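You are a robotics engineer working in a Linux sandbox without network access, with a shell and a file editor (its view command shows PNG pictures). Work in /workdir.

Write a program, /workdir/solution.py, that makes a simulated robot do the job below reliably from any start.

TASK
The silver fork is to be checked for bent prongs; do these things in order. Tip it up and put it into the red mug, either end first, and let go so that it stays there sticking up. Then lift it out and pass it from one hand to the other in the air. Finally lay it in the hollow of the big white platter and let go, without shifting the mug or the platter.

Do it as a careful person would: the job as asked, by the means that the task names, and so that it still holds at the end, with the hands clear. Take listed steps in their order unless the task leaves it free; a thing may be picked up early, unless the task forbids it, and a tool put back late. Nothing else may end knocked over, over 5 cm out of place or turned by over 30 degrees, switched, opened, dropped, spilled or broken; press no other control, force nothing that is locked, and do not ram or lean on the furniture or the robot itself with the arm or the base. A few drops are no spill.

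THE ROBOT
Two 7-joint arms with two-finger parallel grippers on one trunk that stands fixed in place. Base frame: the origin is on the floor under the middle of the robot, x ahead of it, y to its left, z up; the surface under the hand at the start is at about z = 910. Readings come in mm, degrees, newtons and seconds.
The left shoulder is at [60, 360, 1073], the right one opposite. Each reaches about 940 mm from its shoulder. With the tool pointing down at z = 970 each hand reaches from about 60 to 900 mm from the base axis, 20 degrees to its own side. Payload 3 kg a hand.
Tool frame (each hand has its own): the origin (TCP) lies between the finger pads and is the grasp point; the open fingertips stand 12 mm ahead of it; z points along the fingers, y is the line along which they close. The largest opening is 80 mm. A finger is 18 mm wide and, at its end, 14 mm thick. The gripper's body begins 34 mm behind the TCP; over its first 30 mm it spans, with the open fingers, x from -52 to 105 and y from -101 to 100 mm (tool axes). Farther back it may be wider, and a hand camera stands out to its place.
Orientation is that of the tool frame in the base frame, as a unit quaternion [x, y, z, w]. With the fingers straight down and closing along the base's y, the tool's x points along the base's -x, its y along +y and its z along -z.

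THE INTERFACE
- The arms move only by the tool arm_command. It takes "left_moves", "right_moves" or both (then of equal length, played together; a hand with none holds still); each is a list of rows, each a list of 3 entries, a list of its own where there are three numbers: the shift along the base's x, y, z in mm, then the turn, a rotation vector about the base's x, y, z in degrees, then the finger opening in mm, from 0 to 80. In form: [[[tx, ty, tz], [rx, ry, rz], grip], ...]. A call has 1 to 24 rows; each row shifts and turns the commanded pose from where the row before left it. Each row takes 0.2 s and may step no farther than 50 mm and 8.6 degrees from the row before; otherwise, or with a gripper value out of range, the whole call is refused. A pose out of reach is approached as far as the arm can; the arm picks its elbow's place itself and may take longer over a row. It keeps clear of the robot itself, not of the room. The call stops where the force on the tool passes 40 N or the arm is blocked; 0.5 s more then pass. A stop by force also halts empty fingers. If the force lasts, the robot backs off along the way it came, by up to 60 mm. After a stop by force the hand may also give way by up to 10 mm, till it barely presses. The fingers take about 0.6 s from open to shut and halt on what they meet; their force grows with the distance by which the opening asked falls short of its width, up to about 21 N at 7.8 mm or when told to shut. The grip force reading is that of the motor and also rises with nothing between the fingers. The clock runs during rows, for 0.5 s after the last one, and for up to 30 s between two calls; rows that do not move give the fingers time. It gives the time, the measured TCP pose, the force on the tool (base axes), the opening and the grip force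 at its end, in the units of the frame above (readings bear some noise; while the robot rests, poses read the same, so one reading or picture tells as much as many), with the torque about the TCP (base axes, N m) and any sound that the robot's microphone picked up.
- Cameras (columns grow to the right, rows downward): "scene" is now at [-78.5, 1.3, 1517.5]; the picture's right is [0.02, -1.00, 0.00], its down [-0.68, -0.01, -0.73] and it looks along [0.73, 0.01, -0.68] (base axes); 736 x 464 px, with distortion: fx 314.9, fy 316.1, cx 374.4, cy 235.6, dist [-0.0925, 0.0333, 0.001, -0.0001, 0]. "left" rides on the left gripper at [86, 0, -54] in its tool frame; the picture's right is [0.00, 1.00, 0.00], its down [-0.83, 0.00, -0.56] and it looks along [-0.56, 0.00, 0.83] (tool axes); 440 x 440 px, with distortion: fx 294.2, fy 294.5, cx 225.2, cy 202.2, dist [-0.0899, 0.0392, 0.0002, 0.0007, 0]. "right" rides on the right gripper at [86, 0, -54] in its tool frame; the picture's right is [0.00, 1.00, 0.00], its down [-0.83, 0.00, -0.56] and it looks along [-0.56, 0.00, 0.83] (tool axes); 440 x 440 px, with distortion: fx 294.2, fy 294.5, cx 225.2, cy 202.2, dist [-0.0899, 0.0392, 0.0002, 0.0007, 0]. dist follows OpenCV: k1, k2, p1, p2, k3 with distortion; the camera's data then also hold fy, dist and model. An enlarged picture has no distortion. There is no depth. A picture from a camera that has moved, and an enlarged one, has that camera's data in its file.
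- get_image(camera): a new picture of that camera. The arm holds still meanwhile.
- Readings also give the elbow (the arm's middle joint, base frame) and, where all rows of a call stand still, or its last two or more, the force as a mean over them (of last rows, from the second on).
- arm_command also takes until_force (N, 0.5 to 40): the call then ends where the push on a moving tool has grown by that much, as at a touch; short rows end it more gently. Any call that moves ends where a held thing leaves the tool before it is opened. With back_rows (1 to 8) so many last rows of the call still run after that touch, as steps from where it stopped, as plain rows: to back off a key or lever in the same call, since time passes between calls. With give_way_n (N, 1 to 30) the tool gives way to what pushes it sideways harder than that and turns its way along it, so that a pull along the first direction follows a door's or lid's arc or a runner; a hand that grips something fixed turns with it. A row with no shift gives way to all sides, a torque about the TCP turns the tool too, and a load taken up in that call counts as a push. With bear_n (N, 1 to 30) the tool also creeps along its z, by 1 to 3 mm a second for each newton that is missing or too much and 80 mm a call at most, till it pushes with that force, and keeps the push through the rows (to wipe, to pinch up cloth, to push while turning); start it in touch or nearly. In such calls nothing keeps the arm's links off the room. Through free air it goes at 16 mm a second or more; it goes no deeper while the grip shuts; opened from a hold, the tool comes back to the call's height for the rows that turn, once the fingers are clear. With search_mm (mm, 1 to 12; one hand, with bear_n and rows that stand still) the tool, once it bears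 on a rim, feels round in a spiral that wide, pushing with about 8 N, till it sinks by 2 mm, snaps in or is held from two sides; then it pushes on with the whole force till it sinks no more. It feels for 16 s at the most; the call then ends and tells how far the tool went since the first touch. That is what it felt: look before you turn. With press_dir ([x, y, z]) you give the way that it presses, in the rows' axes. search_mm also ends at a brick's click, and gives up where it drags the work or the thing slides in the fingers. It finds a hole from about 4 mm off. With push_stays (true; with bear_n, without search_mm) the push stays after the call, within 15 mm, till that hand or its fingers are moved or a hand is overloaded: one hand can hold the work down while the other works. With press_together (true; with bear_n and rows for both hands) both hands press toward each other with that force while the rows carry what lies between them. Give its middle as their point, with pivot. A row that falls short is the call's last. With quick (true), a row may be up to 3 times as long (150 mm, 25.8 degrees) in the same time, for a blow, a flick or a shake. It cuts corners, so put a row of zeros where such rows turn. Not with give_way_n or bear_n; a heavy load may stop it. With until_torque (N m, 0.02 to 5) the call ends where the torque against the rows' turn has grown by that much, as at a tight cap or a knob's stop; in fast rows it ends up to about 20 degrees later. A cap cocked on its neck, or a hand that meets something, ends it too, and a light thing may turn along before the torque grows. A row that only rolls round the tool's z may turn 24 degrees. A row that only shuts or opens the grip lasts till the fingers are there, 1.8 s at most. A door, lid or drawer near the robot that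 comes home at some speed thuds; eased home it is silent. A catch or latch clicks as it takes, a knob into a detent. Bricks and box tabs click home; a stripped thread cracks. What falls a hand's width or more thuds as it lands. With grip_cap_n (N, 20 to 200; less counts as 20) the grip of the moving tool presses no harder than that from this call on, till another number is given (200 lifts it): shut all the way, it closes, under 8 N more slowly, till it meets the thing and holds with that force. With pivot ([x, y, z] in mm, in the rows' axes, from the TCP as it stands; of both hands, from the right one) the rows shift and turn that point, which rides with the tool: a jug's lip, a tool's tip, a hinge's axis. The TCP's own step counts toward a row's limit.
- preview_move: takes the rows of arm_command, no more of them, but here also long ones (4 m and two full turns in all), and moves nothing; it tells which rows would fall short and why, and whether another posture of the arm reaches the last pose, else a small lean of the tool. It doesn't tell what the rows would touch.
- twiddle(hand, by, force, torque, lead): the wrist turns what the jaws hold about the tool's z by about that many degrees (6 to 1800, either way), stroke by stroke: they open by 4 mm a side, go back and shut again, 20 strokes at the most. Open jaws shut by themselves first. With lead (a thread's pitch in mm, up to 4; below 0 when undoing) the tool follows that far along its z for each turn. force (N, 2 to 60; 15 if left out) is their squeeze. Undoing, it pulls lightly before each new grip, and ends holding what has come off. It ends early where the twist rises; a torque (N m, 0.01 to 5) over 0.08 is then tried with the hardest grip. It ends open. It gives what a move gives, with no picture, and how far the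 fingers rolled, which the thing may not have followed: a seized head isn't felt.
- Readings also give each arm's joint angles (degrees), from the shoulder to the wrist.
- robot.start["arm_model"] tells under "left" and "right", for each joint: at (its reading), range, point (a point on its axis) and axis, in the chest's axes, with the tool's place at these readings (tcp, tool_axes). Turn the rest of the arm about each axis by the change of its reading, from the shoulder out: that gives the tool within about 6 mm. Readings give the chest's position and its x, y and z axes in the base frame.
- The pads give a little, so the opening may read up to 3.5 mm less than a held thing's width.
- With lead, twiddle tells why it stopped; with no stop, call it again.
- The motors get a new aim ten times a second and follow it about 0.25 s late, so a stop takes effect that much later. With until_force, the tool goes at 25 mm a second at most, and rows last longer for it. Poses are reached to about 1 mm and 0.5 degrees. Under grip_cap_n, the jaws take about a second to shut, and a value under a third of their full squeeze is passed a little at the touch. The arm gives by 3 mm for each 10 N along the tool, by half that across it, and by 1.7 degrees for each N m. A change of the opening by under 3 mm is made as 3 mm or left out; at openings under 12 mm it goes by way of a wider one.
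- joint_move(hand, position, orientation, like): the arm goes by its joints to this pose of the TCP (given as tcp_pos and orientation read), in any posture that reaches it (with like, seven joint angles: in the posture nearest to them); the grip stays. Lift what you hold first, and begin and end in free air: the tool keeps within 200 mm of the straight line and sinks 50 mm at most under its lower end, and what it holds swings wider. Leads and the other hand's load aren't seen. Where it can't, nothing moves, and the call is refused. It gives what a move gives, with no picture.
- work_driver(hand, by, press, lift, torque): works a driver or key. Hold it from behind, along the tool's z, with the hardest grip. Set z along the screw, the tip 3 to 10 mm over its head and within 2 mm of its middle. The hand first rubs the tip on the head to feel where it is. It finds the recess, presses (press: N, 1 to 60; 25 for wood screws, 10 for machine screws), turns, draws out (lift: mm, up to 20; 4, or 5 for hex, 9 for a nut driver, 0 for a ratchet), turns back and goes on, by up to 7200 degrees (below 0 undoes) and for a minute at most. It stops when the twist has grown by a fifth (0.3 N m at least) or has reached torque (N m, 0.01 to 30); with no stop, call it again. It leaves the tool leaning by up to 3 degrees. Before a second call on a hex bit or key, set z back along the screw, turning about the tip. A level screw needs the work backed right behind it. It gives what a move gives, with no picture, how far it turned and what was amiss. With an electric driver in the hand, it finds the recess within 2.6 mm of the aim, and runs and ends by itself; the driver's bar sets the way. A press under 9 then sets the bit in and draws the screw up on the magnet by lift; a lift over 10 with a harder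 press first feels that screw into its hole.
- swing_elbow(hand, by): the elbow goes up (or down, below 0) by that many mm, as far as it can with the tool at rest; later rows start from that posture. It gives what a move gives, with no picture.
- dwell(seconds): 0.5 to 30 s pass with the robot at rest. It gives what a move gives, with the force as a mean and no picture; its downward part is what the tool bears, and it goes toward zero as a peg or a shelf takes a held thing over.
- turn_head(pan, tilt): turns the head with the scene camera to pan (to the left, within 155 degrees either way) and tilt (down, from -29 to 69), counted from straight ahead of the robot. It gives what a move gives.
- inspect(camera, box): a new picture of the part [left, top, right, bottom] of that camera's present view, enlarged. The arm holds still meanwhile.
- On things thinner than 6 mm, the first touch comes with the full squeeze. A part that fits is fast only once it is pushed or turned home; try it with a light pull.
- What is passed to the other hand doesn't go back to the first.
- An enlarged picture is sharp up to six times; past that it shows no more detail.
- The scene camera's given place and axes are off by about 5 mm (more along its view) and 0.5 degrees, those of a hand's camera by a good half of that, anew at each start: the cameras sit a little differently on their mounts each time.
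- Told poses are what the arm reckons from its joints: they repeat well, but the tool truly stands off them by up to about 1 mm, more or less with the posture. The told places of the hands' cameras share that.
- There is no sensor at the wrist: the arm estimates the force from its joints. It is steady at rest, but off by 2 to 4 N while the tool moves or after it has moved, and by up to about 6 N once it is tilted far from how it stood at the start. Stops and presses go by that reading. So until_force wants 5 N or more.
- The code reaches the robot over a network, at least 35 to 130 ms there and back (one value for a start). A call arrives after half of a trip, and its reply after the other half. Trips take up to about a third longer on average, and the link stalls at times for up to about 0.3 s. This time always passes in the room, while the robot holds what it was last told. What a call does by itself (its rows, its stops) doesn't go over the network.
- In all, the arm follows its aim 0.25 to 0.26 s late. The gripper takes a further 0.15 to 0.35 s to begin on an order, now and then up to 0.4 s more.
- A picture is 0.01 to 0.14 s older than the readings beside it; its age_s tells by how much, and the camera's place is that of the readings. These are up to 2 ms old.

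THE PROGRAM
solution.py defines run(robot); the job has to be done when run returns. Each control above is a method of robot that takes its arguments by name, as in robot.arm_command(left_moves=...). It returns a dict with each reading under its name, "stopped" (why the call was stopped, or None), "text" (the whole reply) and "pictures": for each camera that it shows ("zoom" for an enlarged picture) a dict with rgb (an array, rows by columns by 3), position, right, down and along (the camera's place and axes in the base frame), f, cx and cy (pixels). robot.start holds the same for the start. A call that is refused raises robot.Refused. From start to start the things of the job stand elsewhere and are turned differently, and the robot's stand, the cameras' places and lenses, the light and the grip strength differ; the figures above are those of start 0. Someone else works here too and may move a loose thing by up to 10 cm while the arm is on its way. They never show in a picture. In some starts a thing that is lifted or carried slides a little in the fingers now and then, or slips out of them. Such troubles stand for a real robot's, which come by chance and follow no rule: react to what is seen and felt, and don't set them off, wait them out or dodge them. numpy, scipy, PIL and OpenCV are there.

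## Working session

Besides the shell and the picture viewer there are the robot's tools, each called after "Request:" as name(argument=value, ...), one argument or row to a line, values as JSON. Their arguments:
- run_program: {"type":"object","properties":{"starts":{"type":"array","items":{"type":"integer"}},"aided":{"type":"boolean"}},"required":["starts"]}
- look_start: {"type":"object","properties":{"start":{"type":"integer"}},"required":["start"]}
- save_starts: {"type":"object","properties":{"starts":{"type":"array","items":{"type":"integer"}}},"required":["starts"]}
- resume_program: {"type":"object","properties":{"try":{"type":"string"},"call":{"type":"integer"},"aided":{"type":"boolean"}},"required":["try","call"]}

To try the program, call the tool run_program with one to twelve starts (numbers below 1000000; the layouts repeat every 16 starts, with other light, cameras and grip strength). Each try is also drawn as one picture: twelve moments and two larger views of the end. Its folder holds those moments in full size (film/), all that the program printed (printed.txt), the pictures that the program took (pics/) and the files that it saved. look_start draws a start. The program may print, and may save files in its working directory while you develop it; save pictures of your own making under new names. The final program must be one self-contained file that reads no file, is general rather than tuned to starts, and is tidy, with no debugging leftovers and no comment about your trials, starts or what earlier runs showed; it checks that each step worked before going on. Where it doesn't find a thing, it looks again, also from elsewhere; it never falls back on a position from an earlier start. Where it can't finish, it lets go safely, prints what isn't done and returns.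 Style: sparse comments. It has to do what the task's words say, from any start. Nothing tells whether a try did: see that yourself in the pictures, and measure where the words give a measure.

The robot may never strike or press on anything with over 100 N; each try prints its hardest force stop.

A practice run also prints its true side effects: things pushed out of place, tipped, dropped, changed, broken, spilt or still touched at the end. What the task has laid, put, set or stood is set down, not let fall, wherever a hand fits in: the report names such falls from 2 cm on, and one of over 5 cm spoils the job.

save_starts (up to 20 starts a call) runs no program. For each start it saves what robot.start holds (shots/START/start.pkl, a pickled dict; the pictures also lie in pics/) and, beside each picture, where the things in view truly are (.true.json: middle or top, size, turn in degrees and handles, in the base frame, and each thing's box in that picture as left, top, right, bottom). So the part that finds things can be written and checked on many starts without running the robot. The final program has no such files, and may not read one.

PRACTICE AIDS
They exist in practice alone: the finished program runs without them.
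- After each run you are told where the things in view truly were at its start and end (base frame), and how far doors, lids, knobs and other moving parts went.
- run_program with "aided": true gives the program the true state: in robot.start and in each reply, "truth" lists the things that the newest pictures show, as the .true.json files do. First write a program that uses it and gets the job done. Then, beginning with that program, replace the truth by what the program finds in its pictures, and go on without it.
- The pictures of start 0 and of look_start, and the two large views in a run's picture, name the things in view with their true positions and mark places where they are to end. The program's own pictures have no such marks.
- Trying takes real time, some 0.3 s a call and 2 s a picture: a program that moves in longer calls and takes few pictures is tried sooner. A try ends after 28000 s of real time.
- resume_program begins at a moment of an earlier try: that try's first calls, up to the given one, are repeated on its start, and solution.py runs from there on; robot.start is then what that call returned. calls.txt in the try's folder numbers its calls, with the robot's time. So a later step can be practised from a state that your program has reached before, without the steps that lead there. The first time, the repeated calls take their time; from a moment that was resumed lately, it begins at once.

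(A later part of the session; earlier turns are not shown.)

View /workdir/tmp/v.png

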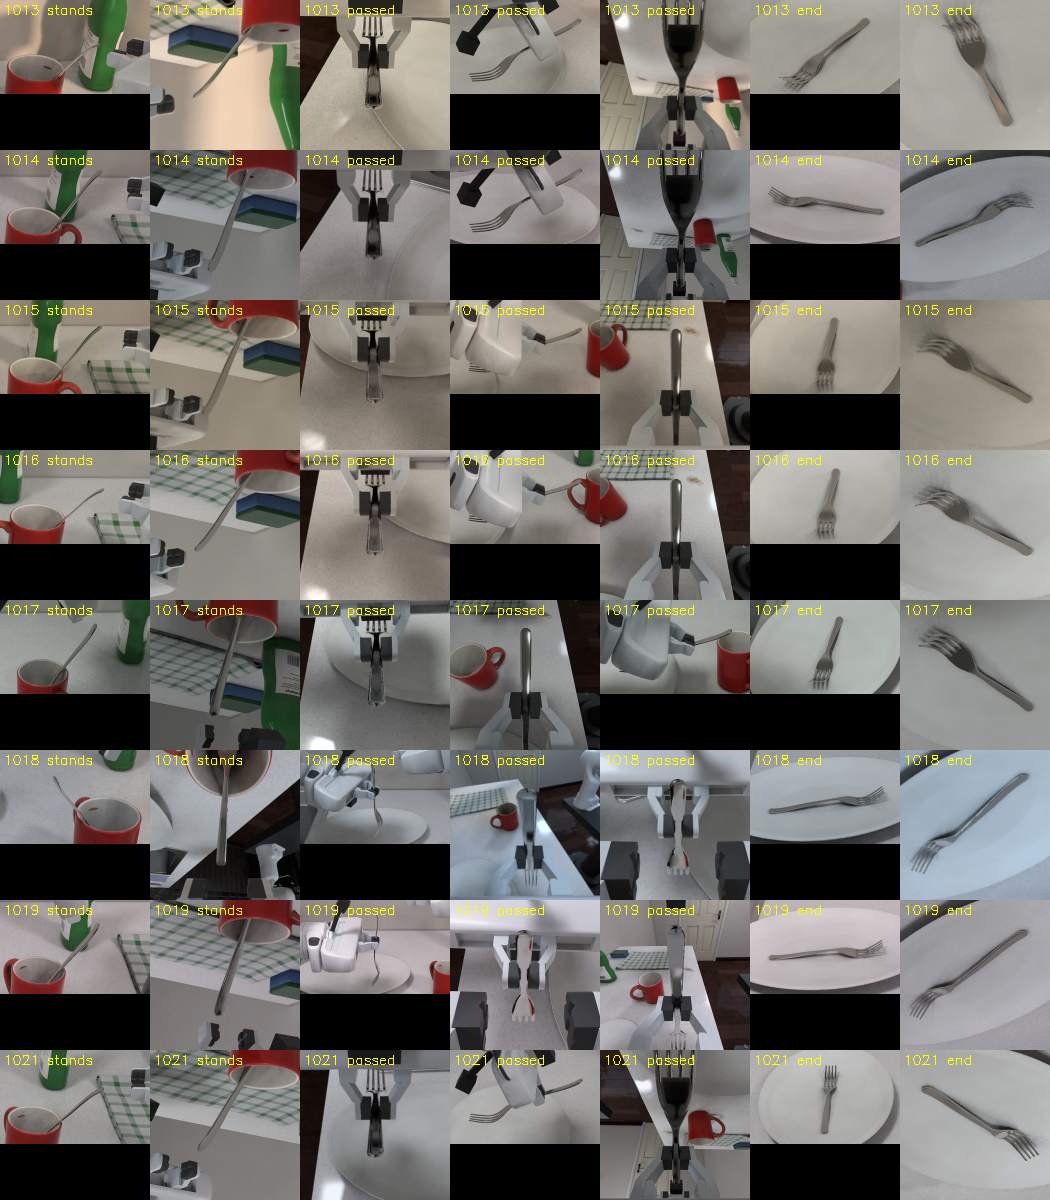

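View /workdir/runs/025_start1015/film.png

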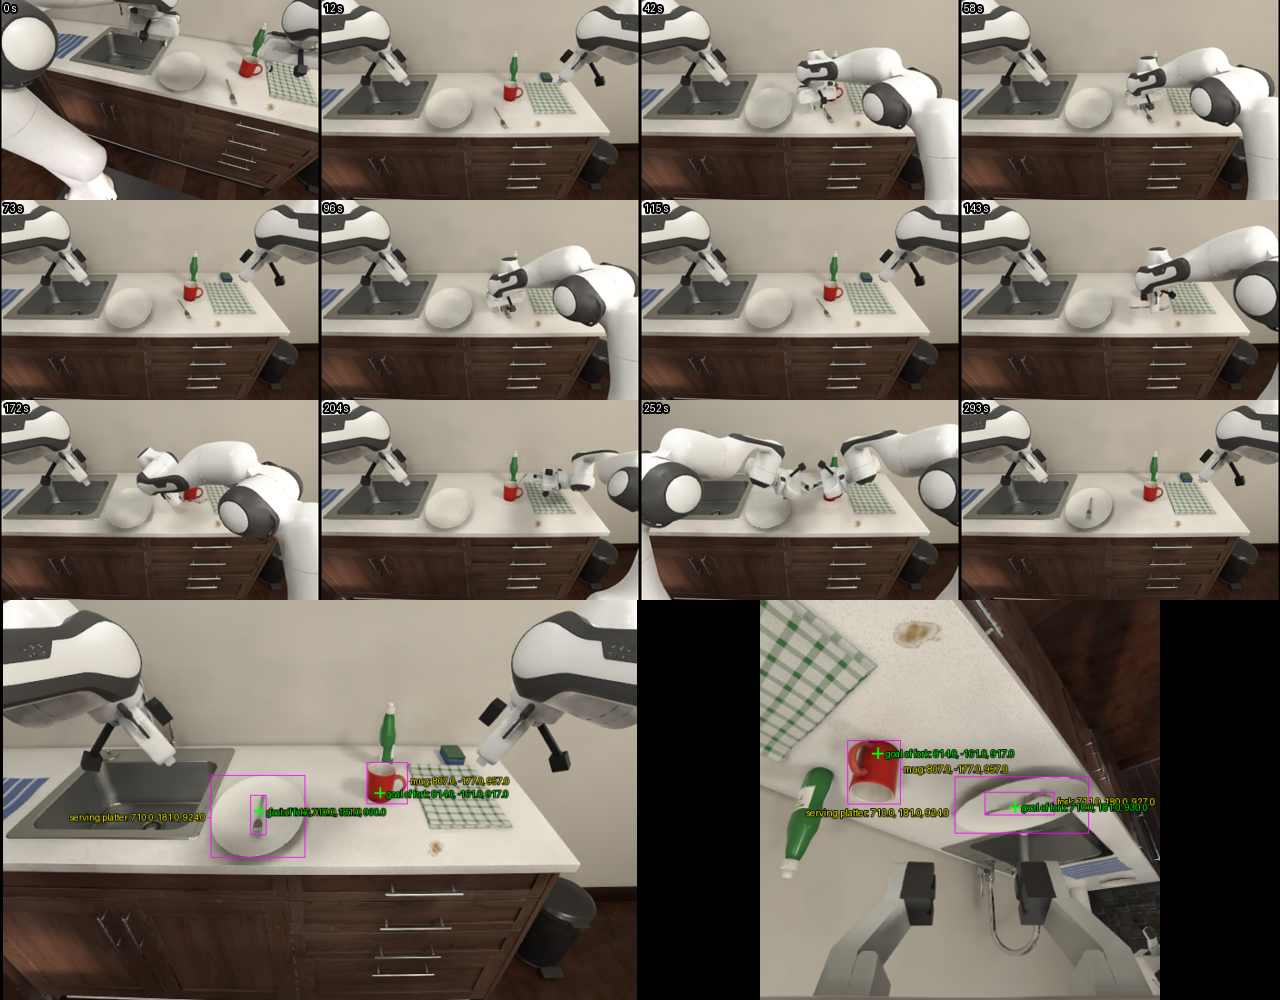

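```bash
cd /workdir && grep -nE "^(import|from) " solution.py; echo "-- file access / debug / truth:"; grep -nE "open\(|imread|imwrite|np\.load|np\.save|pickle|json|truth|DEBUG|sleep" solution.py; echo "-- prints:"; grep -n "print(" solution.py; echo "-- comments:"; grep -n "#" solution.py; ls runs | grep -E "^0(17|18|22|23|24|25)_" | cut -d_ -f1 | uniq -c
```

```text
5:from collections import Counter, namedtuple
6:from contextlib import suppress
7:from functools import cached_property, partial
8:from itertools import product
10:import cv2
11:import numpy as np
12:from numpy.linalg import inv, norm
13:from scipy import ndimage
14:from scipy.linalg import block_diag
15:from scipy.spatial.transform import Rotation
-- file access / debug / truth:
-- prints:
1563:        print(f"Trying again: {setback}.")
1588:        print("Not done:", ", ".join(step for step, done in steps.items() if not done))
-- comments:
27:# The fork's frame: x toward the prongs, z out of its face, the origin under its middle.
28:# Columns: place along x, height of the spine, half width.
55:# ---------------------------------------------------------------- geometry
219:# ---------------------------------------------------------------- arms
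318:        self.held = None  # the fork's pose in the tool frame
319:        self.way_out = []  # poses that lead from the work at hand back to free air
493:# ---------------------------------------------------------------- ways to hold and set the fork
603:# ---------------------------------------------------------------- pictures
867:        # Each camera may sit too far off for that to have drawn it in.
902:# ---------------------------------------------------------------- finding things
909:# Probes for a thing's colour: toward the camera, sideways, up, and the weight of finding it there.
1200:# ---------------------------------------------------------------- the job
1208:# Costs of the standing fork's roll and foot: the steeper and steadier it stands, the better.
1211:# The left hand's camera and its aim (both mirrored for the right), and the head's pan and tilt.
1238:    # ---- looking
1277:    # ---- parts of steps
1333:    # ---- looking ahead
1369:        # On cloth, only the raised neck can be pinched without the cloth.
1430:    # ---- steps
      6 017
     10 018
      8 022
      8 023
      8 024
      8 025
```

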